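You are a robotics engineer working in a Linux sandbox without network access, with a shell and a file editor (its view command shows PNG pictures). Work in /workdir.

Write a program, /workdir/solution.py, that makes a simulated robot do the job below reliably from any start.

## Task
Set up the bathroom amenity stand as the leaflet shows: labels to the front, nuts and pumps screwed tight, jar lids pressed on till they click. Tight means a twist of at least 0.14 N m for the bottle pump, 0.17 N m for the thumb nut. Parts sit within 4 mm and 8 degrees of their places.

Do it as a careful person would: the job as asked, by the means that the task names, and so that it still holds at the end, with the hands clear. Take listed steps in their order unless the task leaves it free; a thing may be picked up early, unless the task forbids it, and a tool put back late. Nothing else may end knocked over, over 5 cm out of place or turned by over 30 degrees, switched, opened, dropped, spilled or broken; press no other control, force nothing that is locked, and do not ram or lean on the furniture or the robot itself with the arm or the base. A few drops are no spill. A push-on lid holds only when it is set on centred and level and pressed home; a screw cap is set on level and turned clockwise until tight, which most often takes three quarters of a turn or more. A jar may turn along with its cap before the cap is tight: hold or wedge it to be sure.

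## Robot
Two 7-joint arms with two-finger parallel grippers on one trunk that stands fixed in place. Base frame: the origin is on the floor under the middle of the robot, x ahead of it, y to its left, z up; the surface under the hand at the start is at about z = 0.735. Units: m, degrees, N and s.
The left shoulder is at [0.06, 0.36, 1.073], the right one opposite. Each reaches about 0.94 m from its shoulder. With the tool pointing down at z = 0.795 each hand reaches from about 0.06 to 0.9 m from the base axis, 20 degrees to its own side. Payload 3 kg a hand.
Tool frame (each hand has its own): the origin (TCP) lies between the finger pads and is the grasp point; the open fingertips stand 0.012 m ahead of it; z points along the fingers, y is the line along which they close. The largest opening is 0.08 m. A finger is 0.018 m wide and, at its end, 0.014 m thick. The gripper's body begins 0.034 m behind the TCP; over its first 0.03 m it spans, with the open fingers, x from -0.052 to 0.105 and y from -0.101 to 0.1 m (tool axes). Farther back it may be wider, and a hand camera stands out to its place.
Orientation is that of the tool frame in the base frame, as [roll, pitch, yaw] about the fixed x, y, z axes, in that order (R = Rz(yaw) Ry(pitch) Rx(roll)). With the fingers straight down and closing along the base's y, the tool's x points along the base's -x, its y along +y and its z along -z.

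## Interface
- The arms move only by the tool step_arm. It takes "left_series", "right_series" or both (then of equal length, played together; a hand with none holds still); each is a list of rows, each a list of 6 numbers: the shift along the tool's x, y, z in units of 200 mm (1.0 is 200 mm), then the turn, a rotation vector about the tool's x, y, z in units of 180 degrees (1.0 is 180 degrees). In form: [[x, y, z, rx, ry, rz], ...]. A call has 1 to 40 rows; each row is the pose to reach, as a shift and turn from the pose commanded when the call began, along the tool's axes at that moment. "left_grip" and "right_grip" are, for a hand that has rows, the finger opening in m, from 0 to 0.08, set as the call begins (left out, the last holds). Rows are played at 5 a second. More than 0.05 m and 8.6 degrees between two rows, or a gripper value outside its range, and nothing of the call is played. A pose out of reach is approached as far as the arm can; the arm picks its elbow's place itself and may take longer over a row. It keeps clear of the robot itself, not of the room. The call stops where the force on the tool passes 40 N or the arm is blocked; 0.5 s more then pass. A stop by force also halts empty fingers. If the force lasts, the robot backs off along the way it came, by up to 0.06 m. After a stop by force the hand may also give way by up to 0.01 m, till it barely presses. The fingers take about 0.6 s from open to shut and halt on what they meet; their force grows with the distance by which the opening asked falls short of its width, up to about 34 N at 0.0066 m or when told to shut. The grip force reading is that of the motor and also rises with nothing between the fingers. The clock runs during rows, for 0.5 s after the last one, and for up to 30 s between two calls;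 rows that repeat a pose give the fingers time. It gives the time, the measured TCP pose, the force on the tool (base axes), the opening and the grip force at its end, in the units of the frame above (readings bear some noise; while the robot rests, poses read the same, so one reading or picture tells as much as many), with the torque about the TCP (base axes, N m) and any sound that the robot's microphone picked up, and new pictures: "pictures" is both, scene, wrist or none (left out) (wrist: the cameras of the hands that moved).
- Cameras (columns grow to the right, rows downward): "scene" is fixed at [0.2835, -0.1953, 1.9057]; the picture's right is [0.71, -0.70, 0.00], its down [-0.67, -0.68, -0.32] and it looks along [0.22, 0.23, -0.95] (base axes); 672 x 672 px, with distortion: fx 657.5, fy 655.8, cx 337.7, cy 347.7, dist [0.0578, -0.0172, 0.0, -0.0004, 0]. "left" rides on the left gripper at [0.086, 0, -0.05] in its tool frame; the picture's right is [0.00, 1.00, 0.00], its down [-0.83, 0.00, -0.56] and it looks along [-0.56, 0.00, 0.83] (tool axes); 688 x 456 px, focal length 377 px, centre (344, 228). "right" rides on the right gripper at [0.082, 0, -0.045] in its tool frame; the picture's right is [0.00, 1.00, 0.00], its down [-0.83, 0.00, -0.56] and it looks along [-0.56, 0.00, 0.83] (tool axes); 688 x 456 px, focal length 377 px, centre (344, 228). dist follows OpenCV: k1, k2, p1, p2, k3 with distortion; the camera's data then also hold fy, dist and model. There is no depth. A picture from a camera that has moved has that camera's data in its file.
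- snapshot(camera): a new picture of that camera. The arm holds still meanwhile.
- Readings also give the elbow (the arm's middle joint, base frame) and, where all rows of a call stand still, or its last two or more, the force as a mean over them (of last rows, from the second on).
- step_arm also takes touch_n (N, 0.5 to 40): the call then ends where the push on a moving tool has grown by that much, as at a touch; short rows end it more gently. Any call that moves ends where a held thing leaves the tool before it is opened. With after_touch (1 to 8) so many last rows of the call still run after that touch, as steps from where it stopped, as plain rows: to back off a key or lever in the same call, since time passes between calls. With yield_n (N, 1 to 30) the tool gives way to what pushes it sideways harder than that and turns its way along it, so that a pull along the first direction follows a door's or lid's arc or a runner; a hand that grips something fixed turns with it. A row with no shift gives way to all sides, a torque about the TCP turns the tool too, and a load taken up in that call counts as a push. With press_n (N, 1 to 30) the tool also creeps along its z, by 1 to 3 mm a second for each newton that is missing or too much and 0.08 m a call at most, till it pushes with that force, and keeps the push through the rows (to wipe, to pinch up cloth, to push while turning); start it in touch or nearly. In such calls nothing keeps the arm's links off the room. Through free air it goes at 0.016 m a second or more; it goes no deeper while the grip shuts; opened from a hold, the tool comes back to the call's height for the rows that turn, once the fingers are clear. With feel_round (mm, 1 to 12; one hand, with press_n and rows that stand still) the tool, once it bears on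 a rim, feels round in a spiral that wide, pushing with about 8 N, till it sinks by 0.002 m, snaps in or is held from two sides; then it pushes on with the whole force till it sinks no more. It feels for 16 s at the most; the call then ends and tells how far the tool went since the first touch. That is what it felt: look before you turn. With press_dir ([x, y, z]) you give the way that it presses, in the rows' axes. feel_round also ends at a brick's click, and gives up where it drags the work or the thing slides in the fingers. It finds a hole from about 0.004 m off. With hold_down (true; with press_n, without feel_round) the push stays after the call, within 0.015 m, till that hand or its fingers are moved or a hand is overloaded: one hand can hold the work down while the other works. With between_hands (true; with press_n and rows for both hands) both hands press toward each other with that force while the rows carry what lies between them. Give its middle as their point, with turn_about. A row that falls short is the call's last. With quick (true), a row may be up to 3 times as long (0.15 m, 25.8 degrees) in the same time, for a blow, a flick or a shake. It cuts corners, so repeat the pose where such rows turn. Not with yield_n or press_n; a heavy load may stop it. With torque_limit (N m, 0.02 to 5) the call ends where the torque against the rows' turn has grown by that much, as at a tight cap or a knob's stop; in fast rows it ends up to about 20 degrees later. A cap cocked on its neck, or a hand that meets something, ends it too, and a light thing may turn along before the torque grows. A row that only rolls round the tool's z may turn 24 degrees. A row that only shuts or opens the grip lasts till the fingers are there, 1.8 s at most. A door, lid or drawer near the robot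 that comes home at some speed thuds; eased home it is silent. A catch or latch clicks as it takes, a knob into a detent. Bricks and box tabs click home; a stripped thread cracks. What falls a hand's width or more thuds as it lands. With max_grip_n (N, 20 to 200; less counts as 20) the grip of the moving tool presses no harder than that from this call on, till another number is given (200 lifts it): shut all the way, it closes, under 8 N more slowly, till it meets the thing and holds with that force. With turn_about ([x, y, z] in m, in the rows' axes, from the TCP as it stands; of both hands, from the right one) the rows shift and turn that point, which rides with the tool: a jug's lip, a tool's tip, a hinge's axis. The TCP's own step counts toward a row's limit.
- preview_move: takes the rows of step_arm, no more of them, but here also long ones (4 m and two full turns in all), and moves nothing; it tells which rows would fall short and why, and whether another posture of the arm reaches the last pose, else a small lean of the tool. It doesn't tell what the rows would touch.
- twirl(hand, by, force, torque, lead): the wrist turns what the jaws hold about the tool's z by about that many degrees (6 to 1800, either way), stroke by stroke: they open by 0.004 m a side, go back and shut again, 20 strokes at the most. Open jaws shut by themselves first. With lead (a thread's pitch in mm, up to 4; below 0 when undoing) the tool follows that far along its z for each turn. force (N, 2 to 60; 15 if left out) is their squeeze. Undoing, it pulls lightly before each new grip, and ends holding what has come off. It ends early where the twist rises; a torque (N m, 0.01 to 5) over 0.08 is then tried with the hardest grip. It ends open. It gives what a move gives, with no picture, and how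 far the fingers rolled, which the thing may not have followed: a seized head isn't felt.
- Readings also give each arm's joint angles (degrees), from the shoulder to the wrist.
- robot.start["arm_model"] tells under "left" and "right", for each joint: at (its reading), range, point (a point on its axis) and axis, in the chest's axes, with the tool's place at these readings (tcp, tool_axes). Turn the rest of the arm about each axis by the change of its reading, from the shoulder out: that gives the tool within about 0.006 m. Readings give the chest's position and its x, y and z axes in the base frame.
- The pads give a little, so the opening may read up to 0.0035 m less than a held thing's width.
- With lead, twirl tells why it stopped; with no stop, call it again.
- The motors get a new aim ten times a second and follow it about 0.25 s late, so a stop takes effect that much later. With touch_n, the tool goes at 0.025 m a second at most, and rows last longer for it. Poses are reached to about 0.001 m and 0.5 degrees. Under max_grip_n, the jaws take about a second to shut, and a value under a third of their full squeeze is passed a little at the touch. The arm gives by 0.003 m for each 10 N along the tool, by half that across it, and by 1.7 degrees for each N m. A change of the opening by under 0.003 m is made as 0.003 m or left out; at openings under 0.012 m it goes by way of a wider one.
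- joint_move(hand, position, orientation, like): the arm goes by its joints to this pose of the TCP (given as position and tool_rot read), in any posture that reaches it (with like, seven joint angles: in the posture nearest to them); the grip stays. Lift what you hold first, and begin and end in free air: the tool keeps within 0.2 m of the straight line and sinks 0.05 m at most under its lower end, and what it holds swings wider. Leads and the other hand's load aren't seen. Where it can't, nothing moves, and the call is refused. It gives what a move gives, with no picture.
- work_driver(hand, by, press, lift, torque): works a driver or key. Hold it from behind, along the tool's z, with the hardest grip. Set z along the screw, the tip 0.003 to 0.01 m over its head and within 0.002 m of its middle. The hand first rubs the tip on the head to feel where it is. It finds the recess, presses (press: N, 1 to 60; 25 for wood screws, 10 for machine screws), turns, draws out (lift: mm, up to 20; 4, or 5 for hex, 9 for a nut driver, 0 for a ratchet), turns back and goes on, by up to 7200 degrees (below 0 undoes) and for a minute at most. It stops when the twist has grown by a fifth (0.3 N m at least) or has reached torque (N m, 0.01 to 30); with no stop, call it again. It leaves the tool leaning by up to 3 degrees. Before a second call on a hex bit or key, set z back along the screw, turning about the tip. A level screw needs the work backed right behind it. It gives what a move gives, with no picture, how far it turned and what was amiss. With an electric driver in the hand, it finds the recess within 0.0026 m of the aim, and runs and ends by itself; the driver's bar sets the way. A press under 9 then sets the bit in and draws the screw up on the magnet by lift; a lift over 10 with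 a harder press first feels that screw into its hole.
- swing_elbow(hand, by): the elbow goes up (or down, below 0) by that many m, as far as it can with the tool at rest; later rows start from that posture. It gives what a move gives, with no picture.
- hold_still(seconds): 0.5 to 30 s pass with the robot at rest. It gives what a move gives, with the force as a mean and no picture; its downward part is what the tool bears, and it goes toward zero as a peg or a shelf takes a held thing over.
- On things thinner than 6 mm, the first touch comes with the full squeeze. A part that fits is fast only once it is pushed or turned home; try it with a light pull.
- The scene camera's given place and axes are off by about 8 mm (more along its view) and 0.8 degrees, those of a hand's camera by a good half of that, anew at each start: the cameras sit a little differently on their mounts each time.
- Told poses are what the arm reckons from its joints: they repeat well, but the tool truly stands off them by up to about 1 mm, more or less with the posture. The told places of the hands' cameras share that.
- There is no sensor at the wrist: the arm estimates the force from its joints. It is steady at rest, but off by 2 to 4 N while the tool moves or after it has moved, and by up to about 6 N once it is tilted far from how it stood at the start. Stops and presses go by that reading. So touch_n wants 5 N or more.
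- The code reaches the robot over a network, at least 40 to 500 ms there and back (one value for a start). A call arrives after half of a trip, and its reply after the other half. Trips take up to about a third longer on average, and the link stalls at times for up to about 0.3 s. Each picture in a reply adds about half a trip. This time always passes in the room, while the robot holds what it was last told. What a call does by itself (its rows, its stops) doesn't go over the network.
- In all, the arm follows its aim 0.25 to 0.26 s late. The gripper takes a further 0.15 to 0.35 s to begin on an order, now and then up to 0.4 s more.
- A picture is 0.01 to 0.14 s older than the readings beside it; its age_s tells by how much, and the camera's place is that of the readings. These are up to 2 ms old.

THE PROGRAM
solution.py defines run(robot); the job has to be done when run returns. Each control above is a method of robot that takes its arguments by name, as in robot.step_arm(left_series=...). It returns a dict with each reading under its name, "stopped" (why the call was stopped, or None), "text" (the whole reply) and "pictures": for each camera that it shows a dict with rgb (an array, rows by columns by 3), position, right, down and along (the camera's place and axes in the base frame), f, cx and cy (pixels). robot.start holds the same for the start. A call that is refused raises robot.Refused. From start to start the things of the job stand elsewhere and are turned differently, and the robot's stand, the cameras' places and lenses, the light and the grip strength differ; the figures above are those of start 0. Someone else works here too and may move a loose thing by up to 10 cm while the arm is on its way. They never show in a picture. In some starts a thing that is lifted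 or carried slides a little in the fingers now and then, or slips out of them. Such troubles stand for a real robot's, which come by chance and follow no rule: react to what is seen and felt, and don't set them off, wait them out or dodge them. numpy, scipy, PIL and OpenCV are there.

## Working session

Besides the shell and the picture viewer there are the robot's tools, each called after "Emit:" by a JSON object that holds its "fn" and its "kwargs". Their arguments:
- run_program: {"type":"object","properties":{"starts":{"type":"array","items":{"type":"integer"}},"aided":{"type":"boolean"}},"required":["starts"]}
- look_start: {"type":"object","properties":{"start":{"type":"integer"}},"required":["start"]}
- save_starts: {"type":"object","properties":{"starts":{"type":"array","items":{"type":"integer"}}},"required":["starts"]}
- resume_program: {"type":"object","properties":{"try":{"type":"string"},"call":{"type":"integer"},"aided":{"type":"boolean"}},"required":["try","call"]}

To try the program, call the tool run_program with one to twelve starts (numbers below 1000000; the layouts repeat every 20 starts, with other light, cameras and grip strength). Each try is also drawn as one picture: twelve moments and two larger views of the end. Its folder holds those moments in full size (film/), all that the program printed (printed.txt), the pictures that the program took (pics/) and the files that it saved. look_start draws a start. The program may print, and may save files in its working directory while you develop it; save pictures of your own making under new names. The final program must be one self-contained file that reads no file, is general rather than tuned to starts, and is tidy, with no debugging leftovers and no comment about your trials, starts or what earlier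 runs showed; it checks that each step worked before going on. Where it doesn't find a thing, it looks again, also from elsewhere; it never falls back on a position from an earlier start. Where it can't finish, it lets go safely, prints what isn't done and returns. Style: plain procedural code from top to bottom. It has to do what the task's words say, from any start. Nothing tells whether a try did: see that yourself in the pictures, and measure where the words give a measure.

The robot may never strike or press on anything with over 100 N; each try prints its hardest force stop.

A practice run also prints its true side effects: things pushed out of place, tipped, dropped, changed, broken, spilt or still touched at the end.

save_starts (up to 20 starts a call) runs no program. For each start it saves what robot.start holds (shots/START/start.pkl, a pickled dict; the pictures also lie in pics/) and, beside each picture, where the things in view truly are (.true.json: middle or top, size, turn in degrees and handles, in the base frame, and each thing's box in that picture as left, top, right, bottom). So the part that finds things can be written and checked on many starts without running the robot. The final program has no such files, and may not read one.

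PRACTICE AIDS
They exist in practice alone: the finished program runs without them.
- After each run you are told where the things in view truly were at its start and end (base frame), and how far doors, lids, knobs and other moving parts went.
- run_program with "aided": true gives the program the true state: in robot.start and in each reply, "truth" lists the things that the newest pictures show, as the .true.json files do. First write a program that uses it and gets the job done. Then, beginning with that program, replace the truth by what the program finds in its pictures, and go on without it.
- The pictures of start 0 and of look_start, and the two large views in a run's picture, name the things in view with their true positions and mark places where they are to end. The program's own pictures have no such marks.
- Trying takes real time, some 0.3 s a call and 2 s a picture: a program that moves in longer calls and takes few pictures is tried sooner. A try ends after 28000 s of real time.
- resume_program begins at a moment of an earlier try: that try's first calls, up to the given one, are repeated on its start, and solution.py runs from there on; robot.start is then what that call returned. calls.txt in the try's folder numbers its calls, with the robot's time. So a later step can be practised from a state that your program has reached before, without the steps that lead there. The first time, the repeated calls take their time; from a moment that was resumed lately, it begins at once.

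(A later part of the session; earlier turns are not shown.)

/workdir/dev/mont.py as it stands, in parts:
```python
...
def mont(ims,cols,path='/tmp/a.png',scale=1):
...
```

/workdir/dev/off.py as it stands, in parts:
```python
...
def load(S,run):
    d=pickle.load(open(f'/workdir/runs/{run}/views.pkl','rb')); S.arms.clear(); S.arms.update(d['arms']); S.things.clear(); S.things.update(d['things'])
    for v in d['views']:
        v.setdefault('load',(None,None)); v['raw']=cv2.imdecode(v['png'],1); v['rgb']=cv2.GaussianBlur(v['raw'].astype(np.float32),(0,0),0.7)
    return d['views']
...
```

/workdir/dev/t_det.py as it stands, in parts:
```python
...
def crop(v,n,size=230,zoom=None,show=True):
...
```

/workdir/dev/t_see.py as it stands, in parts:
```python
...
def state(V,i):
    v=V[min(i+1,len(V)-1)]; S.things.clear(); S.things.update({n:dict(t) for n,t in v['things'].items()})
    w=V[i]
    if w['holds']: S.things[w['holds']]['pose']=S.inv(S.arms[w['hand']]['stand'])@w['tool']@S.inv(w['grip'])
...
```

```bash
cd /workdir; cat src/g_hands.py src/h_main.py src/z_dev.py
```

```text
# ---------------------------------------------------------------- handling

STILL = [np.zeros(6)]
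THREADS = dict(nut=(1.0, 245, 32), pump=(3.0, 180, 40))  # lead, stroke and opening for the way back


def glide(hand, goal, step, **options):
    """Moves straight to the goal in steps of this length; tells why it stopped."""
    return follow(hand, between(tool_pose(hand), goal, step, 3) + [goal] * 2, **options)


def grasp(name, move, force=200):
    """Checks from just above that the thing is still there, and shuts the fingers on it."""
    hand, thing = move["hand"], things[name]
    tool = thing["pose"] @ move["grip"]
    link["aim"] = hand, tool
    travel(hand, shifted(tool, 60 * way_out(tool)), move["wide"], picture=True)
    view = take_view(hand)
    place = fit_pose(name, thing["pose"], [view], (8, 6, 4, 3, 2), (2, 2, 0.3, 0.3, 0.3, 1))
    mark, share = agreement(name, place, view)
    log("before grasp", name, mark, share, as_step(place @ inv(pose(*place[:3, 3]))  @ inv(frame(thing["pose"][:3, :3], np.zeros(3))))[3:], (place - thing["pose"])[:3, 3], "view", view["id"])  # DEV
    if mark < 0.4 and share > 0.3:
        link["aim"] = None
        raise RuntimeError("it has been moved")
    if mark > 0.5:
        thing["pose"], tool = place, place @ move["grip"]
    stopped = glide(hand, shifted(tool, 42 * way_out(tool)), 10) or glide(hand, tool, 3, touch_n=9)
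    if stopped and norm((tool_pose(hand) - tool)[:3, 3]) > 2.5:
        raise RuntimeError("the fingers met something")
    play(hand, STILL, 0, max_grip_n=force)
    if not -4 < opening(hand) - move["width"] < 3 or opening(hand) < 1:
        play(hand, STILL, move["wide"])
        raise RuntimeError("the fingers didn't find it")
    arms[hand].update(holds=name, grip=move["grip"], width=opening(hand))


def pick(name, move):
    grasp(name, move)
    hand, rise = move["hand"], 85 if things[name]["kind"] == "pump" else 30
    if glide(hand, shifted(tool_pose(hand), rise * UP), 5, touch_n=14):
        raise RuntimeError("it can't be lifted")


def withdraw(hand):
    """Draws the open fingers away from a thing; gives a picture of it."""
    tool = tool_pose(hand)
    if glide(hand, shifted(tool, 60 * way_out(tool)), 5, picture=True, touch_n=11):
        glide(hand, tool, 3, touch_n=9)
        raise RuntimeError("the fingers are caught")
    return take_view(hand)


def release(hand, wide):
    """Lets go of the held thing; gives a picture of it."""
    arm = arms[hand]
    things[arm["holds"]]["pose"] = tool_pose(hand) @ inv(arm["grip"])
    arm.update(holds=None, grip=None)
    play(hand, STILL, wide)
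    return withdraw(hand)


def aim_at(name, target, view):
    """The target as this view shows it: by the stand, or by the bottle or jar that takes the part."""
    seen, base = stand_as_seen(view), things[name]["base"]
    if things[name]["kind"] in ("pump", "lid"):
        place = fit_pose(base, seen @ things[base]["goal"], [view], (6, 4, 3, 2), (1, 1, 0.1, 0.1, 0.1, 0.5))
        mark, share = agreement(base, place, view)
        log("base", base, mark, share, (place - seen @ things[base]["goal"])[:3, 3])  # DEV
        if mark > 0.5 and share > 0.2:
            seen = shifted(seen, (place - seen @ things[base]["goal"])[:3, 3] * [1, 1, 0])
    return seen @ target


def lower(hand, goal, depth, beyond):
    """Lowers the held thing into a seat of this depth till it bears; tells how far it stays above it."""
    entry = shifted(goal, (depth + 5) * UP)
    stopped = glide(hand, entry, 6)
    if depth > 30 and not stopped:
        stopped = glide(hand, shifted(goal, (depth - 8) * UP), 1.5, touch_n=7) \
            or glide(hand, shifted(goal, 8 * UP), 4, touch_n=8)
    if not stopped:
        glide(hand, shifted(goal, -beyond * UP), 1.2, touch_n=7)
    return (tool_pose(hand) - goal)[2, 3]


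def feel_in(hand, goal):
    """Feels round on the rim for the seat; tells how far the thing stays above it."""
    play(hand, STILL * 5, press_n=8, feel_round=3, press_dir=(-tool_pose(hand)[2, :3]).tolist())
    return (tool_pose(hand) - goal)[2, 3]


def start_thread(hand, width):
    """Turns a cap that has been set on as far as the arm can in one go; gives the opening to leave it by."""
    name, grip = arms[hand]["holds"], arms[hand]["grip"]
    place, lead = tool_pose(hand) @ inv(grip), THREADS[things[name]["kind"]][0]
    path, wide, link["rooms"] = [], width + 5, {}
    for turn in range(8, 185, 8):
        turned = place @ pose(z=-lead * turn / 360 - min(turn / 50, 0.6), yaw=-turn)
        cost, room = room_cost(hand, name, shifted(turned, UP), grip, width)
        if not np.isfinite(cost + strain(hand, turned @ grip)):
            break
        path, wide = path + [turned @ grip], room
    log("start thread", len(path) * 8)  # DEV
    if follow(hand, path + path[-1:], torque_limit=0.45):
        log("start thread stopped")  # DEV
    return wide


def put(name, move):
    """Carries the held thing to its target, seats it there and lets go; gives a picture of it."""
    hand, kind, arm = move["hand"], things[name]["kind"], arms[move["hand"]]
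    depth = SEATS[kind][1] if move["final"] else move.get("depth", 0)
    slack = 1.4 if kind in THREADS else 3.5
    for _ in range(5):
        link["aim"] = hand, move["target"] @ arm["grip"]
        travel(hand, shifted(move["target"], (depth + 28) * UP) @ arm["grip"], picture=True)
        view = take_view(hand)
        if fit_in_hand(view):
            link["rooms"] = {}
            move = dict(move, **best_put(hand, name, arm["grip"], move["width"], move["targets"], 20))
            if not np.isfinite(move["cost"]):
                raise RuntimeError("it has slid too far")
            continue
        goal = (aim_at(name, move["target"], view) if move["final"] else move["target"]) @ arm["grip"]
        above = lower(hand, goal, depth, 0 if kind == "soap" and move["final"] else 5)
        log("lowered", name, above)  # DEV
        if move["final"] and slack < above < depth + 3 and kind not in ("bar", "soap"):
            above = feel_in(hand, goal)
            log("felt", name, above, (tool_pose(hand) - goal)[:3, 3])  # DEV
        if not holding(hand):
            raise RuntimeError("it has slipped out")
        if above < (max(slack, 2) if move["final"] else 7):
            threaded = move["final"] and kind in THREADS
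            return release(hand, start_thread(hand, move["width"]) if threaded else move["release"])
        glide(hand, shifted(goal, (depth + 15) * UP), 6)
    raise RuntimeError("it doesn't go into its seat")


def holding(hand):
    return arms[hand]["holds"] is not None and opening(hand) > 0.5 * arms[hand]["width"]


def best_station(name, holds, width, turn=0):
    """The cheapest hand and grip for working on a thing where it is, with room for a clockwise turn."""
    link["rooms"], place, best = {}, things[name]["pose"], NO_MOVE
    for hand in arms:
        costs = reach_cost(hand, place @ holds) + 0.3 * arms[hand]["resting"]
        spare = posture(hand, place @ holds)["roll"] - turn - ROLL_RANGE[hand][0]
        costs = np.where(spare > 10, costs + np.maximum(30 - spare, 0) / 25, np.inf)
        for index in np.argsort(costs):
            if costs[index] < best["cost"]:
                room, wide = room_cost(hand, name, place, holds[index], width)
                if costs[index] + room < best["cost"]:
                    best = dict(cost=costs[index] + room, hand=hand, grip=holds[index], width=width, wide=wide)
    if best is NO_MOVE:
        raise RuntimeError("no hand has room there")
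    return best


def clear_nozzle(hand):
    """Turns the jaws round a pump to where they have room to open wider than its nozzle reaches."""
    across = tool_pose(hand)[:3, 1]
    turns = np.degrees(np.arctan2(across[1], across[0])) + np.array([-360, -180, 0, 180, 360])
    able = np.abs(roll_of(hand) - turns - np.mean(ROLL_RANGE[hand])) < 150
    roll(hand, min(turns[able], key=abs))
    play(hand, STILL, 62)


def tighten(name):
    """Screws a cap down, stroke by stroke, till it no longer turns."""
    thing, kind = things[name], things[name]["kind"]
    lead, stroke, wide = THREADS[kind]
    thing["pose"] = levelled(kind, thing["pose"], 30)
    usual, width, _ = KINDS[kind]["grips"][0]
    holds = np.array([grip for grip, _, _ in KINDS[kind]["grips"] if norm((grip - usual)[:3, 2:].ravel()) < 0.01])
    move = best_station(name, holds, width, stroke + 25)
    hand = move["hand"]
    grasp(name, move, 26)
    arms[hand]["holds"], home = None, tool_pose(hand)
    drop, ahead, stops = max(thing["pose"][2, 3] - thing["goal"][2, 3], 0) + 0.5, 0, 0
    for count in range(int((drop + 2) / lead * 360 / stroke) + 6):
        if count:
            play(hand, STILL, 0)
        if abs(opening(hand) - width) > 4:
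            play(hand, STILL, wide)
            raise RuntimeError("the fingers lost it")
        start, turn = tool_pose(hand), max(stroke - ahead, 25)
        sink = np.clip(drop - (home - start)[2, 3], 0, lead * turn / 360)
        stopped = roll(hand, turn, (0, 0, sink), 8 if stops else 23.5, torque_limit=0.28 if stops else 0.38)
        turned = (as_step(inv(start) @ tool_pose(hand))[5] + 60) % 360 - 60
        shut = mean_moment(hand)  # DEV
        play(hand, STILL, wide)
        log("stroke", name, bool(stopped), turned, (home - start)[2, 3], drop, "twist", shut - mean_moment(hand))  # DEV
        ahead += turned
        stops = stops + 1 if stopped and turned < 30 else int(bool(stopped))
        if stops == 3:
            break
        if ahead > stroke - 3:
            ahead -= stroke
            roll(hand, -stroke, (inv(tool_pose(hand)) @ home)[:3, 3] * [1, 1, 0])
    probe_twist(hand, name, ahead, stroke, wide)  # DEV
    thing.update(fastened=True, pose=tool_pose(hand) @ inv(move["grip"]))
    thing["pose"][2, 3] = thing["goal"][2, 3]
    if kind == "pump":
        clear_nozzle(hand)
    return withdraw(hand)


def press(name):
    """Presses a lid home with the fingertips."""
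    things[name]["pose"] = levelled("lid", things[name]["pose"], 30)
    move = best_station(name, np.array([pose(z=36, yaw=yaw) @ DOWN for yaw in ROUND]), 0)
    hand, tool = move["hand"], things[name]["pose"] @ move["grip"]
    link["aim"] = hand, tool
    travel(hand, shifted(tool, 40 * UP), max(move["wide"] - 4, 0))
    glide(hand, tool, 8)
    if not glide(hand, shifted(tool, -11 * UP), 1.2, touch_n=7):
        raise RuntimeError("the fingers didn't find it")
    for force in (14, 22, 30):
        play(hand, STILL * 8, press_n=force)
        log("press", force, tool_pose(hand)[2, 3], link["heard"])  # DEV
        if "snap" in link["heard"] and force > 20:
            break
    things[name]["fastened"] = "snap" in link["heard"]
    return withdraw(hand)


def set_aside(hand):
    """Puts the held thing back into a free holder or down on free table."""
    name, grip, link["rooms"] = arms[hand]["holds"], arms[hand]["grip"], {}
    kind, others = things[name]["kind"], bundle(part_blocks([name]))
    choices = [(np.array([place @ pose(yaw=yaw) for yaw in range(0, 360, 30 if kind == "pump" else 180)]), 76)
               for place in HOLDERS.get(kind, []) if kind != "bar" and distances(others, place[None, :3, 3]).min() > 5]
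    if not choices:
        attitudes = [np.eye(4)] + KINDS[kind]["rests"]
        choices = [(free_places(name, attitude), 0) for attitude in attitudes]
    for targets, depth in choices:
        move = dict(best_put(hand, name, grip, arms[hand]["width"], targets, 20), hand=hand, final=False,
                    targets=targets, width=arms[hand]["width"], depth=depth if kind == "pump" else 14 * (depth > 0))
        if np.isfinite(move["cost"]):
            return put(name, move)
    raise RuntimeError("there is no room to set it down")


def recover():
    """After a mishap, brings the hand at work into free air with nothing in it."""
    if link["aim"]:
        arms[link["aim"][0]]["failed"].append(link["aim"][1])
    link["aim"] = None
    for hand, arm in arms.items():
        if arm["resting"]:
            continue
        play(hand, STILL * 3)
        name = arm["holds"]
        if name and not holding(hand):
            log("lost", name)  # DEV
            place = tool_pose(hand) @ inv(arm["grip"])
            things[name]["pose"] = shifted(place, (BOARD - lowest(things[name]["kind"], place)) * UP)
            arm.update(holds=None, grip=None)
        if tool_pose(hand)[2, 3] < 230:
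            glide(hand, shifted(tool_pose(hand), 45 * way_out(tool_pose(hand))), 5, touch_n=20)
        if arm["holds"]:
            try:
                set_aside(hand)
            except RuntimeError:
                if holding(hand):
                    glide(hand, shifted(tool_pose(hand), -tool_pose(hand)[2, 3] * UP), 2.5, touch_n=7)
                if arm["holds"]:
                    release(hand, opening(hand) + 12)


# ---------------------------------------------------------------- the job


def offset_from_goal(name):
    """How far the part is from its place: sideways, in height and in degrees."""
    thing = things[name]
    kind, way = thing["kind"], (thing["pose"] - thing["goal"])[:3, 3]
    turn = angle(thing["pose"][:3, 2], UP)
    if kind != "pump" and len(KINDS[kind]["yaws"]) < 3:
        turn = min(norm(as_step(inv(thing["goal"] @ pose(yaw=yaw)) @ thing["pose"])[3:])
                   for yaw in KINDS[kind]["yaws"])
    return norm(way[:2]), way[2], turn


def advance(name, views):
    """Looks at the part and takes the next step with it; gives the pictures taken on leaving it."""
    thing = things[name]
    locate(name, views)
    kind, (aside, above, turn) = thing["kind"], offset_from_goal(name)
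    log("offset", name, aside, above, turn)  # DEV
    loose = kind in ("nut", "pump", "lid") and not (thing["fastened"] and above < 2.5)
    if loose and aside < 4 and above < SEATS[kind][0] + 4 and turn < 12:
        return [press(name) if kind == "lid" else tighten(name)]
    if not loose and aside < 3.3 and abs(above) < 3.3 and turn < 6.5:
        thing["done"] = True
        return []
    move = plan_move(name)
    thing.update(fastened=False, moves=thing["moves"] + (not move["final"]))
    pick(name, move)
    link["heard"] = ""
    return [put(name, move)]


def clear_bar(name, views):
    """Takes the bar off its supports, where the bottles would soon be in the hand's way."""
    locate(name, views)
    if things[name]["pose"][0, 3] < -125:
        return None
    move = plan_move(name, park=True)
    pick(name, move)
    return [put(name, move)]


def persist(step, name):
    """Repeats a step with a part till it has no more to do, with new tries after mishaps."""
    views = []
    for _ in range(10):
        try:
            link["aim"] = None
            views = step(name, views)
            if not views:
                return
        except (RuntimeError, link["robot"].Refused) as trouble:
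            log("TROUBLE", name, trouble)  # DEV
            views = []
            recover()
    raise RuntimeError(f"the {name} can't be brought into its place")


def run(robot):
    wake(robot)
    try:
        survey()
        persist(clear_bar, "locking bar")
        for name in things:
            log("=====", name, link["reply"]["time_s"]); save_state(name)  # DEV
            persist(advance, name)
    except (RuntimeError, robot.Refused) as trouble:
        print("Stopped:", trouble)
    for hand in arms:
        try:
            if not arms[hand]["resting"]:
                rest(hand)
        except (RuntimeError, robot.Refused) as trouble:
            print("Not back at rest:", trouble)
    undone = [name for name in things if not things[name]["done"]]
    print("Not done: " + ", ".join(undone) if undone else "The stand is set up.")


# ---- DEV
import pickle as _pickle, time as _time
_VIEWS, _T0, _CALLS = [], _time.time(), [0]
np.set_printoptions(precision=2, suppress=True, linewidth=200)


def log(*a):
    with open("log.txt", "a") as f:
        print(*[round(float(x), 3) if isinstance(x, (float, np.floating)) else x for x in a], file=f)


def log_call(hand, steps, width, options):
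    r = link["reply"]; _CALLS[0] += 1
    extra = [l for l in r["text"].split("\n") if not l.startswith(("left_", "right_", "chest", "time", "stops so", "stopped")) and "joints allow" not in l and "hardest press" not in l]
    p = posture(hand, tool_pose(hand)); t = tool_pose(hand)
    log(f"  c{_CALLS[0]} {hand[0]} t{r['time_s']} n{len(steps)} w{width and round(width, 1)}", {k: v for k, v in options.items() if not k.startswith(hand) and k != "pictures"} or "", t[:3, 3].round(1), t[:3, 2], "W", round(opening(hand), 1), "F", reading(hand, "wrist_force"),
        "q", [round(q) for q in reading(hand, "joint angles")], "model", round(float(p["fold"])), round(float(p["roll"])), (r["stopped"] or "")[:110], extra or "")
    with open("post.txt", "a") as f:
        print(hand, *told_pose(hand)[:3].ravel(), *reading(hand, "joint angles"), *reading(hand, "elbow"), file=f)


def log_elbow(hand, before, square):
    after = np.array(reading(hand, "joint angles"))
    log("  e", hand[0], before.round(), "->", after.round(), "want", square.round(), link["reply"]["stopped"] or "")


def mean_moment(hand):
    link["reply"] = link["robot"].hold_still(seconds=0.6)
    return reading(hand, "moment")[2]


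def probe_twist(hand, name, ahead, stroke, wide):
    if name not in ("right thumb nut", "shower gel pump"):
        return
    if ahead > stroke - 100:
        roll(hand, -stroke); ahead -= stroke
    for force in (20, 200):
        for limit in (0.2, 0.3, 0.4, 0.5, 0.6):
            play(hand, STILL, 0, max_grip_n=force); start = tool_pose(hand); g = reading(hand, "gripper_force")
            stopped = roll(hand, 24, rate=3, torque_limit=limit); m0 = reading(hand, "moment")[2]
            turned = as_step(inv(start) @ tool_pose(hand))[5]; shut = mean_moment(hand)
            play(hand, STILL, wide); free = mean_moment(hand)
            log("probe", name, "grip", g, "limit", limit, bool(stopped), turned, "twist", m0 - free, shut - free, link["heard"])
            roll(hand, -turned)


def log_view(view, picture):
    view["id"] = len(_VIEWS)
    _VIEWS.append({**{k: v for k, v in view.items() if k != "rgb"}, "png": cv2.imencode(".png", np.asarray(picture["rgb"]))[1], "call": _CALLS[0], "truth": link["reply"].get("truth"),
                   "things": {n: dict(t) for n, t in things.items()}, "holds": arms[view["hand"]]["holds"], "grip": arms[view["hand"]]["grip"]})


def dump():
    _pickle.dump(dict(views=_VIEWS, arms=arms, things=things), open("views.pkl", "wb"))
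    log("real", _time.time() - _T0, "cpu", _time.process_time())


def save_state(name):
    _pickle.dump(dict(arms=arms, things=things, wall=WALLS[3], call=_CALLS[0]), open(f"state_{list(things).index(name):02d}.pkl", "wb"))


_run, _persist = globals().get("run"), globals().get("persist")


def persist(step, name):
    try:
        _persist(step, name)
    except RuntimeError as e:
        log("GAVE UP", name, e); print("gave up", name, e)
        link["gave"] = link.get("gave", 0) + 1
        if link["gave"] > 2:
            raise


def run(robot):
    import traceback
    try:
        _run(robot)
    except Exception:
        log(traceback.format_exc()); print(traceback.format_exc()[-500:])
    finally:
        dump()
```

```bash
cd /workdir; cat dev/ed.py dev/off.py dev/t_see.py dev/t_flow.py; ls runs/012* | head -40; cat src/dev.sh src/build.sh
```

```text
import re,sys
def sub(f,a,b,n=1):
    p=f'/workdir/src/{f}'; import glob; p=glob.glob(p+'*.py')[0]; s=open(p).read()
    assert s.count(a)>=1,(f,a[:60]); assert n==0 or s.count(a)==n,(f,a[:60],s.count(a))
    open(p,'w').write(s.replace(a,b))
def fn(f,name,new):
    import glob; p=glob.glob(f'/workdir/src/{f}*.py')[0]; s=open(p).read()
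    m=re.search(r'^def '+name+r'\(.*?(?=^\S|\Z)',s[s.index('def '+name+'(') if s.startswith('def '+name+'(') else s.index('\ndef '+name+'(')+1:].replace('def '+name,'def '+name,1),re.S|re.M) if 0 else None
    i=s.index('\ndef '+name+'(')+1; m=re.search(r'\n\S',s[i+4:]); j=i+4+m.start()+1 if m else len(s)
    tail=s[i:j]; gap=tail[len(tail.rstrip('\n')):]
    open(p,'w').write(s[:i]+(new.strip('\n')+gap if new.strip() else '')+s[j:])
import sys,pickle,cv2,json,glob,numpy as np,importlib.util,os
os.chdir('/tmp')
sys.path[:0]=['/workdir/dev']
from mont import mont
def code(*parts):
    src=''.join(open(f).read() for p in parts for f in sorted(glob.glob(f'/workdir/src/{p}*.py')))+open('/workdir/src/z_dev.py').read()
    f=f'/tmp/sol{os.getpid()}.py'; open(f,'w').write(src); spec=importlib.util.spec_from_file_location('sol',f); m=importlib.util.module_from_spec(spec); spec.loader.exec_module(m); return m
def load(S,run):
    d=pickle.load(open(f'/workdir/runs/{run}/views.pkl','rb')); S.arms.clear(); S.arms.update(d['arms']); S.things.clear(); S.things.update(d['things'])
    for v in d['views']:
        v.setdefault('load',(None,None)); v['raw']=cv2.imdecode(v['png'],1); v['rgb']=cv2.GaussianBlur(v['raw'].astype(np.float32),(0,0),0.7)
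    return d['views']
NAMES={'tooth mug':'mug','cotton bud jar':'jar_b','cotton pad jar':'jar_p','soap dish':'dish','shampoo bottle':'bottle_o','shower gel bottle':'bottle_g','body lotion bottle':'bottle_p','thumb nut':'nut','soap bar':'soap','small sign':'sign','locking bar':'bar','bottle pump':'pump','jar lid':'lid'}
MID=dict(mug=39,jar=26,dish=12,bottle=51,nut=8.5,soap=13,sign=37,bar=4,pump=-18,lid=8.75)
def truth(s):
    T={}
    for f in sorted(glob.glob(f'/workdir/shots/{s%20}/pics/*.true.json')):
        for o in json.load(open(f))['things']:
            if o['name'] in NAMES: T[(o['name'],tuple(o['centre']))]=o
    bar=[k[1] for k in T if k[0]=='locking bar']; pm=[k[1] for k in T if k[0]=='small sign']
    o0=np.r_[np.array(bar[0][:2])-[.155,0] if bar else np.array(pm[0][:2])-[.035,-.405],.735]
    L=[(NAMES[k[0]],(np.array(k[1])-o0)*1e3+([5,0,0] if 'pump' in k[0] else 0),o['yaw']+90,o['tilt']) for k,o in T.items() if k[0]!='jar lid']
    return L+[('lid',np.array([-60,y,17.75]),0,0) for y in(-245,-320)]
"""t_see.py run name view[:size] ... : crops with the outline believed in the NEXT view's state"""
from t_det import *
def state(V,i):
    v=V[min(i+1,len(V)-1)]; S.things.clear(); S.things.update({n:dict(t) for n,t in v['things'].items()})
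    w=V[i]
    if w['holds']: S.things[w['holds']]['pose']=S.inv(S.arms[w['hand']]['stand'])@w['tool']@S.inv(w['grip'])
if __name__=='__main__':
    ims=[]
    for spec in sys.argv[1:]:
        run,name,ids=spec.split(':'); V=load(S,run)
        for i in map(int,ids.split(',')): state(V,i); ims.append(crop(V[i],name,260))
    mont(ims,4)
"""whole job on a kinematic stand-in with perfect vision"""
from off import *
import time,copy
from fake import Fake
def flow(s,verbose=False):
    S=code(*'abcdefgh'); A,T,wall=pickle.load(open(f'/workdir/dev/world{s}.pkl','rb')); W={n:t['pose'] for n,t in T.items()}; out=[]; R=Fake(s); st=dict(width=None,turn=0)
    def log(*a):
        if verbose or a[0] in('TROUBLE','GAVE UP') or (a[0]=='plan' and (a[3]=='relay' or a[4]>3.5)) or 'Traceback' in str(a[0]): out.append(' '.join(f'{x:.1f}' if isinstance(x,float) else str(x) for x in (a[1:5] if a[0]=='plan' else a)))
    S.log=log; S.log_elbow=S.probe_twist=lambda *a:None; S.log_call=S.log_view=S.save_state=S.dump=lambda *a:None
    def find_stand():
        for h in A: S.arms[h]['stand']=A[h]['stand']
        S.WALLS[3]=wall; return 'left'
    S.find_stand=find_stand; S.measure_stand=lambda h:[]; S.feel_height=S.find_leaflet=lambda *a:None
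    def take_view(h):
        t=S.told_pose(h); return dict(hand=h,tool=t,told=t@S.pose(*S.LENS),id=0)
    S.take_view=take_view
    def stock(v,w=None):
        for n,t in S.things.items():
            if t['pose'] is None: t['pose']=W[n]
    S.take_stock=stock; S.search=lambda n,v,near,h:(1.,h[0]); S.face_label=lambda n,p,v:(p,True); S.fit_pose=lambda n,p,*a:p; S.agreement=lambda *a:(1.,1.); S.stand_as_seen=lambda v:np.eye(4)
    g0=S.grasp
    def grasp(n,m,f=200): st.update(width=m['width'],turn=0); g0(n,m,f)
    r0=S.release
    def release(h,w):
        n=S.arms[h]['holds']; v=r0(h,w)
        if n=='soap' and S.things[n]['pose'][2,3]>20: S.things[n]['pose'][2,3]=20
        return v
    S.release=release
    S.grasp=grasp; S.lower=lambda h,g,d,b:S.glide(h,g,6) or 0
    s0=R.step_arm
    def step(**k):
        h='left' if 'left_series' in k else 'right'; r=s0(**k)
        if k.get(h+'_grip')==0: r[h+'_gripper_width']=(st['width'] or 0)/1000
        q=list(r[h+'_joint angles']); q[6]=float(S.posture(h,S.inv(S.arms[h]['stand'])@S.frame(S.Rotation.from_euler('xyz',r[h+'_tool_rot'],degrees=True).as_matrix(),1000*np.array(r[h+'_position'])))['roll'])*(1 if h=='left' else -1); r[h+'_joint angles']=q
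        if 'press_n' in k: r['text']='heard: snap'
        if k.get('touch_n')==7: r['stopped']='touch'
        return r
    R.step_arm=step; t0=time.time(); S.print=lambda *a:out.append(' '.join(map(str,a))); S.run(R)
    print(s,A['left']['stand'][:2,3].round(),f'cpu {time.time()-t0:.0f} sim {R.t:.0f}:',('\n' if verbose else '; ').join(out),flush=True)
if __name__=='__main__':
    for s in sys.argv[1:]: flow(int(s.rstrip('v')),s.endswith('v'))
runs/012_start104:
calls.txt
film
film.png
log.txt
pics
post.txt
printed.txt
solution.py
state_00.pkl
state_01.pkl
state_02.pkl
state_03.pkl
state_04.pkl
state_05.pkl
state_06.pkl
state_07.pkl
state_08.pkl
state_09.pkl
state_10.pkl
state_11.pkl
state_12.pkl
state_13.pkl
state_14.pkl
state_15.pkl
state_16.pkl
state_17.pkl
views.pkl

runs/012_start109:
calls.txt
film
film.png
log.txt
pics
post.txt
printed.txt
solution.py
state_00.pkl
state_01.pkl
#!/bin/bash
cd /workdir/src; ./build.sh [a-h]_*.py; python3 -m pyflakes ../solution.py 2>/dev/null
#!/bin/bash
# usage: build.sh part...   (dev build)   |  build.sh final
cd /workdir/src
if [ "$1" = final ]; then cat [a-h]_*.py | grep -v '# DEV$' > ../solution.py
else cat "$@" z_dev.py > ../solution.py; fi
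python3 -m py_compile ../solution.py && wc -l ../solution.py
```

```bash
cd /workdir; python3 - <<'E'
import json,glob
f=sorted(glob.glob('shots/14/pics/*scene.true.json'))[0]
d=json.load(open(f))
for t in (d if isinstance(d,list) else d.get('things',d)):
    print({k:v for k,v in t.items() if k!='box'})
E
grep -h "located.*nut" runs/012_start154/log.txt runs/012_start134/log.txt | head -20
```

```text
{'name': 'tooth mug', 'centre': [0.697, -0.307, 0.783], 'size': [0.057, 0.056, 0.078], 'yaw': -87.0, 'tilt': 0, 'foot_top_z': [0.744, 0.822]}
{'name': 'tooth mug', 'centre': [0.746, -0.416, 0.783], 'size': [0.057, 0.056, 0.078], 'yaw': 173.0, 'tilt': 0, 'foot_top_z': [0.744, 0.822]}
{'name': 'cotton bud jar', 'centre': [0.622, -0.325, 0.77], 'size': [0.044, 0.044, 0.052], 'yaw': -90.0, 'tilt': 0, 'foot_top_z': [0.744, 0.796]}
{'name': 'cotton pad jar', 'centre': [0.622, -0.403, 0.77], 'size': [0.044, 0.044, 0.052], 'yaw': -90.0, 'tilt': 0, 'foot_top_z': [0.744, 0.796]}
{'name': 'soap dish', 'centre': [0.538, 0.176, 0.756], 'size': [0.076, 0.054, 0.024], 'yaw': 81.0, 'tilt': 0, 'foot_top_z': [0.744, 0.768]}
{'name': 'small sign', 'centre': [0.62, -0.475, 0.781], 'size': [0.056, 0.005, 0.074], 'yaw': 0.0, 'tilt': 0, 'foot_top_z': [0.744, 0.818]}
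{'name': 'shampoo bottle', 'centre': [0.636, 0.347, 0.795], 'size': [0.044, 0.044, 0.102], 'yaw': -53.0, 'tilt': 0, 'foot_top_z': [0.744, 0.846]}
{'name': 'shower gel bottle', 'centre': [0.661, 0.242, 0.795], 'size': [0.044, 0.044, 0.102], 'yaw': -60.0, 'tilt': 0, 'foot_top_z': [0.744, 0.846]}
{'name': 'body lotion bottle', 'centre': [0.632, 0.172, 0.795], 'size': [0.044, 0.044, 0.102], 'yaw': -90.0, 'tilt': 0, 'foot_top_z': [0.744, 0.846]}
{'name': 'locking bar', 'centre': [0.74, -0.07, 0.76], 'size': [0.26, 0.038, 0.008], 'yaw': -90.0, 'tilt': 0, 'foot_top_z': [0.756, 0.764]}
{'name': 'soap bar', 'centre': [0.517, -0.496, 0.757], 'size': [0.056, 0.036, 0.026], 'yaw': -55.0, 'tilt': 0, 'foot_top_z': [0.744, 0.77]}
{'name': 'bottle pump', 'centre': [0.725, 0.315, 0.807], 'size': [0.03, 0.04, 0.11], 'yaw': -90.0, 'tilt': 0, 'foot_top_z': [0.752, 0.862]}
{'name': 'bottle pump', 'centre': [0.725, 0.253, 0.807], 'size': [0.03, 0.04, 0.11], 'yaw': -90.0, 'tilt': 0, 'foot_top_z': [0.752, 0.862]}
{'name': 'bottle pump', 'centre': [0.725, 0.191, 0.807], 'size': [0.03, 0.04, 0.11], 'yaw': -90.0, 'tilt': 0, 'foot_top_z': [0.752, 0.862]}
{'name': 'thumb nut', 'centre': [0.541, 0.322, 0.752], 'size': [0.024, 0.024, 0.017], 'yaw': 110.0, 'tilt': 0, 'foot_top_z': [0.744, 0.761]}
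{'name': 'thumb nut', 'centre': [0.53, 0.275, 0.752], 'size': [0.024, 0.024, 0.017], 'yaw': -90.0, 'tilt': 0, 'foot_top_z': [0.744, 0.761]}
located left thumb nut 0.981 True 2 [-44.89 392.32   8.75   0.    -0.    10.49] views [55, 56]
located left thumb nut 0.953 True 2 [  44.48  157.33  110.77    0.     -0.   -103.23] views [59, 60]
located left thumb nut 0.947 True 2 [  44.7   157.04  104.84    0.     -0.   -104.16] views [62, 63]
located right thumb nut 1.004 True 2 [-55.88 345.13   8.3    2.2    0.75  -1.2 ] views [64, 65]
located right thumb nut 0.966 True 2 [  44.68  -72.59  111.07    0.01   -0.   -177.68] views [68, 69]
located right thumb nut 0.945 True 2 [ 44.04 -73.04 105.26  -0.     0.01 172.17] views [71, 72]grep: runs/012_start134/log.txt: No such file or directory
```

```bash
cd /workdir; ls runs | grep 012; cat dev/t_det.py | head -40; cat dev/mont.py; for r in runs/012*; do echo $r; grep -h "located.*\(nut\|sign\)" $r/log.txt | cut -c1-130 | head -14; done | head -120
```

```text
012_start104
012_start109
012_start112
012_start118
012_start120
012_start141
012_start154
from off import *
import time
S=code('a','b','c','d'); S.log=lambda *a:None
PARTS=[('bottle_o','orange'),('bottle_g','green'),('bottle_p','purple'),('jar_p','pink'),('jar_b','blue'),('soap','yellow'),('sign','teal'),('lid_1','tan'),('lid_2','tan'),('nut_1','brass'),('nut_2','brass'),('pump_1','black'),('pump_2','black'),('pump_3','black'),('bar','white'),('mug_1','white'),('mug_2','white'),('dish','white')]
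def prep(run):
    V=load(S,run)
    for h in S.arms:
        S.arms[h].setdefault('gain',np.ones(3,np.float32))
        if run<'009': S.balance_white(h,[v for v in V[:13] if v['hand']==h])
        elif run<'010':
            W=[v for v in V[1:] if v['hand']==h]; S.arms[h]['stand']=S.pose(*S.arms[h]['stand'][:2,3],735); S.arms[h]['mount']=np.eye(4)
            S.calibrate(h,W[:5]+W[15:],(20,16,12,8,5,3,2,2))
    return V
def draw(v,names=None):
    im=np.clip(v['raw']*1.2,0,255).astype(np.uint8)
    for n,t in S.things.items():
        if t['pose'] is None or (names and n not in names): continue
        P,N,_=S.outline(v,t['kind'],t['pose'],S.screens(v,n))
        for u in S.pixels(v,S.moved(S.inv(S.camera_pose(v))@t['pose'],P)): cv2.circle(im,(int(round(u[0])),int(round(u[1]))),0,(255,0,0),1)
    return im
if __name__=='__main__':
  for s in map(int,sys.argv[1:]):
    V=prep(glob.glob(f'/workdir/runs/00[89]_start{s}')[-1].split('/')[-1]); V=V[:23] if len(V)<30 else V; T=truth(s)
    for n,c in PARTS: S.things[n]=dict(kind=n.split('_')[0],colour=c,pose=None,base=None)
    o=[];t0=time.time()
    for n,c in PARTS:
        k=n.split('_')[0]; H={'bar':[S.pose(155,0,21)],'sign':[S.pose(35,-405,9,90)],'pump':[S.pose(145,y,90) for y in (261,323,385)]}.get(k,[])
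        m,p=S.search(n,V,((-380,-610),(400,600)),H)
        if k=='bottle' and p is not None:
            p,sure=S.face_label(n,p,S.best_views(V,S.middle_of(k,p),n,8)); o+=[] if sure else ['UNSURE']
        if m>.3: S.things[n]['pose']=p
        k=n.split('_')[0]
        if p is None: o.append(f'{n} NONE'); continue
        ctr=S.moved(p,np.array([[0,0,MID[k]]]))[0]; d,q=min((np.linalg.norm(x[1]-ctr),i) for i,x in enumerate(T) if n.startswith(x[0])); q=T[q]
        tilt=S.angle(p[:3,2],S.UP); dy=(np.degrees(np.arctan2(p[1,0],p[0,0]))-q[2]+180)%360-180
        bad=d>4 or abs(tilt-q[3])>4 or (k=='bottle' and q[3]<30 and abs(dy)>5)
        if bad or m<.75: o.append(f'{n} {m:.2f}'+(f' BAD(d{d:.0f} t{tilt:.0f}/{q[3]} y{dy:.0f} at {ctr.round()})' if bad else ''))
    print(s,round(time.time()-t0),'; '.join(o),flush=True)
def crop(v,n,size=230,zoom=None,show=True):
    t=S.things[n]; loc=S.moved(S.inv(S.camera_pose(v)),S.middle_of(t['kind'],t['pose'])[None])[0]; c=S.pixels(v,loc)
import cv2,numpy as np
def mont(ims,cols,path='/tmp/a.png',scale=1):
    h=max(i.shape[0] for i in ims); w=max(i.shape[1] for i in ims)
    rows=(len(ims)+cols-1)//cols
    M=np.zeros((rows*h,cols*w,3),np.uint8)
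    for k,i in enumerate(ims):
        if i.ndim==2: i=np.dstack([i]*3)
        M[k//cols*h:k//cols*h+i.shape[0],k%cols*w:k%cols*w+i.shape[1]]=i
    if scale!=1: M=cv2.resize(M,None,fx=scale,fy=scale,interpolation=cv2.INTER_AREA if scale<1 else cv2.INTER_CUBIC)
    cv2.imwrite(path,M[...,::-1])
runs/012_start104
located left thumb nut 1.06 True 2 [-45.53 411.25   8.91  -0.    -0.    21.82] views [58, 59]
located left thumb nut 0.909 True 2 [ 44.84 157.09 111.04   0.    -0.   -87.61] views [62, 63]
located left thumb nut 0.988 True 2 [ 45.19 157.01 105.51   0.    -0.    85.21] views [65, 66]
located right thumb nut 0.967 True 2 [-55.93 344.89   8.91   0.    -0.    46.24] views [67, 68]
located right thumb nut 0.939 True 2 [  45.25  -72.93  110.76   -0.     -0.   -121.2 ] views [71, 72]
located right thumb nut 0.954 True 2 [ 44.9  -73.08 105.43  -0.    -0.   -70.34] views [74, 75]
located sign 1.108 True 2 [  34.83 -405.7     9.07   -0.01    0.     89.95] views [105, 106]
located sign 0.853 True 2 [  44.93 -137.46   21.34    0.02   -0.   -179.21] views [109, 110]
located sign 1.073 True 2 [  37.09 -405.49    9.06   -0.01    0.     90.07] views [119, 120]
located sign 0.786 True 2 [  45.14 -138.7     9.47   -0.      0.01   -1.41] views [123, 124]
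located sign 0.902 True 2 [  41.63 -138.97    8.64   -0.     -0.01   -0.64] views [126, 127]
located sign 0.903 True 2 [  44.65 -137.4    19.92    0.     -0.01    0.5 ] views [130, 131]
runs/012_start109
located left thumb nut 0.929 True 2 [-55.36 399.9    8.74   0.    -0.    -1.77] views [56, 57]
located left thumb nut 0.912 True 2 [  44.97  156.75  110.71    0.     -0.   -105.55] views [60, 61]
located left thumb nut 0.904 True 2 [  44.83  156.95  104.71    0.     -0.   -124.63] views [63, 64]
located right thumb nut 0.941 True 2 [-55.01 345.22   8.76   0.    -0.    34.79] views [65, 66]
located right thumb nut 0.942 True 2 [ 44.   -73.4  109.98  -4.25   3.95 131.6 ] views [69, 70]
runs/012_start112
located left thumb nut 1.01 True 2 [-56.87 399.91   8.79   0.    -0.    21.31] views [219, 220]
located left thumb nut 0.959 True 2 [ 44.57 156.67 110.49   0.    -0.   -80.41] views [224, 225]
located left thumb nut 0.987 True 2 [ 45.71 157.03 105.14  -0.     0.   -76.92] views [227, 228]
located right thumb nut 1.003 True 2 [-56.38 344.64   8.71   0.    -0.    -7.77] views [229, 230]
located right thumb nut 0.967 True 2 [  46.25  -73.62  111.07   -1.33   -4.47 -108.48] views [234, 235]
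located right thumb nut 0.962 True 2 [  45.2   -73.38  104.72   -0.     -0.   -101.44] views [237, 238]
located sign 1.086 True 2 [  33.81 -405.92    9.19    0.      0.     90.29] views [266, 267]
located sign 0.99 True 2 [  44.82 -138.07    9.35   -0.01    0.   -179.92] views [270, 271]
located sign 0.781 True 2 [  43.61 -137.31    9.09    0.01   -0.   -179.11] views [274, 275]
located sign 0.993 True 2 [  44.43 -137.58   20.58   -0.01   -0.    179.5 ] views [278, 279]
located sign 0.906 True 2 [  43.96 -139.08   23.41   -0.01    0.    179.45] views [282, 283]
located sign 1.007 True 2 [  44.12 -137.64   16.      0.      0.01 -179.21] views [287, 288]
runs/012_start118
located left thumb nut 0.861 True 2 [-54.21 399.82   7.34   1.6   -0.07 -45.71] views [66, 67]
located left thumb nut 0.93 True 2 [  44.98  156.7   109.66    0.      0.   -151.07] views [70, 71]
located left thumb nut 0.989 True 2 [ 55.27 160.22 104.75   0.    -0.   -29.65] views [73, 74]
located left thumb nut 0.33 False 3 [-167.06   71.8   104.54   -0.      0.     -1.74] views [77, 78, 79]
located right thumb nut 0.966 True 2 [-62.34 356.81   7.08   0.68   0.25   9.09] views [206, 207]
runs/012_start120
located left thumb nut 1.009 True 2 [-56.38 399.92   8.88   0.    -0.     0.79] views [98, 99]
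located left thumb nut 1.005 True 2 [ 44.92 157.2  110.73   0.     0.   -90.28] views [102, 103]
located left thumb nut 0.987 True 2 [ 44.72 157.75 105.11   0.     0.   -84.18] views [105, 106]
located right thumb nut 1.062 True 2 [-56.23 345.3    8.99   0.    -0.    35.13] views [107, 108]
located right thumb nut 0.992 True 2 [-55.19 275.49   8.89  -0.    -0.    19.76] views [110, 111]
located right thumb nut 0.988 True 2 [-55.3  274.74   8.81   0.    -0.    20.67] views [112, 113]
located right thumb nut 1.002 True 2 [-49.6  273.68  20.7    0.1   90.23 -12.25] views [115, 116]
located right thumb nut 0.865 True 2 [-172.71  -13.33   11.73   48.05   81.87  -55.43] views [119, 120]
located right thumb nut 0.882 True 2 [-169.17  -13.17   11.8    66.83   75.91  -80.4 ] views [123, 124]
located right thumb nut 0.892 True 2 [-169.53  -12.91   11.79   58.75   84.37  -85.43] views [127, 128]
located right thumb nut 0.927 True 2 [-169.41  -13.38   11.8    59.23   84.15  -85.71] views [131, 132]
located right thumb nut 0.82 True 2 [-169.49  -13.23   11.7    59.18   84.02  -85.33] views [135, 136]
located right thumb nut 0.87 True 2 [-170.02  -13.43   11.75   58.47   84.26  -84.73] views [139, 140]
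located right thumb nut 0.865 True 2 [-169.91  -13.06   11.76   58.17   84.46  -84.71] views [143, 144]
runs/012_start141
located left thumb nut 0.92 True 2 [-48.79 418.31   8.87   0.    -0.    33.83] views [61, 62]
located left thumb nut 0.932 True 2 [  45.09  157.42  111.07    0.     -0.   -109.34] views [65, 66]
located left thumb nut 0.941 True 2 [  45.67  157.89  105.67   -0.     -0.   -107.36] views [68, 69]
located right thumb nut 0.935 True 2 [-55.57 344.98   8.81   0.     0.     4.84] views [70, 71]
located right thumb nut 0.963 True 2 [ 45.4  -72.28 110.56  -0.    -0.   120.63] views [76, 77]
located right thumb nut 0.926 True 2 [ 44.5  -72.29 104.67  -0.    -0.   123.56] views [79, 80]
runs/012_start154
located left thumb nut 0.981 True 2 [-44.89 392.32   8.75   0.    -0.    10.49] views [55, 56]
located left thumb nut 0.953 True 2 [  44.48  157.33  110.77    0.     -0.   -103.23] views [59, 60]
located left thumb nut 0.947 True 2 [  44.7   157.04  104.84    0.     -0.   -104.16] views [62, 63]
located right thumb nut 1.004 True 2 [-55.88 345.13   8.3    2.2    0.75  -1.2 ] views [64, 65]
located right thumb nut 0.966 True 2 [  44.68  -72.59  111.07    0.01   -0.   -177.68] views [68, 69]
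located right thumb nut 0.945 True 2 [ 44.04 -73.04 105.26  -0.     0.01 172.17] views [71, 72]
located sign 1.061 True 2 [  33.9  -404.9     8.83   -0.01    0.01   89.61] views [101, 102]
located sign 0.893 True 2 [  43.94 -137.82   24.09    0.56   -0.21 -179.75] views [105, 106]
located sign 0.986 True 2 [  43.19 -138.69   16.55   -0.01   -0.    179.63] views [113, 114]
```

```bash
cd /workdir/dev; sed -n 40,60p t_det.py; cat > t_crop.py <<'E'
"""t_crop.py run:name:ids ... raw crops without outline"""
from t_see import *
ims=[]
for spec in sys.argv[1:]:
    run,name,ids=spec.split(':'); V=load(S,run)
    for i in map(int,ids.split(',')): state(V,i+1); ims.append(crop(V[i],name,300,show=False))
mont(ims,4)
E
python3 t_crop.py "012_start120:right thumb nut:107,108,115,116,119,120" "012_start104:sign:105,106,109,110" "012_start154:sign:101,102"
```

```text
    t=S.things[n]; loc=S.moved(S.inv(S.camera_pose(v)),S.middle_of(t['kind'],t['pose'])[None])[0]; c=S.pixels(v,loc)
    sc=zoom or size/2/((S.shape_data(t['kind'])['size']+10)*v['focal']/loc[2])
    im=cv2.warpAffine(np.clip(v['raw']*S.arms[v['hand']]['gain']*1.2,0,255).astype(np.uint8),np.array([[-sc,0,size/2+sc*c[0]],[0,-sc,size/2+sc*c[1]]]),(size,size),flags=cv2.INTER_CUBIC)
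    P,N,_=S.outline(v,t['kind'],t['pose'],S.screens(v,n))
    if show:
        for u in S.pixels(v,S.moved(S.inv(S.camera_pose(v))@t['pose'],P)): cv2.circle(im,tuple(np.round(size/2-(u-c)*sc).astype(int)),0,(0,255,255),2)
    cv2.putText(im,'%s %d %.2f %.2f'%(n,v['id'],*S.agreement(n,t['pose'],v)),(2,12),0,.42,(255,0,0),1)
    return im
def set_truth(s):
    cnt={}
    for n,c,y,t in truth(s):
        k=n.split('_')[0]
        if k in('lid','nut','pump','mug'): cnt[k]=cnt.get(k,0)+1; n=f'{k}_{cnt[k]}'
        S.things[n]=dict(kind=k,colour=dict(PARTS)[n],base=None,pose=None if t else S.pose(c[0],c[1],c[2]-MID[k],y))
```

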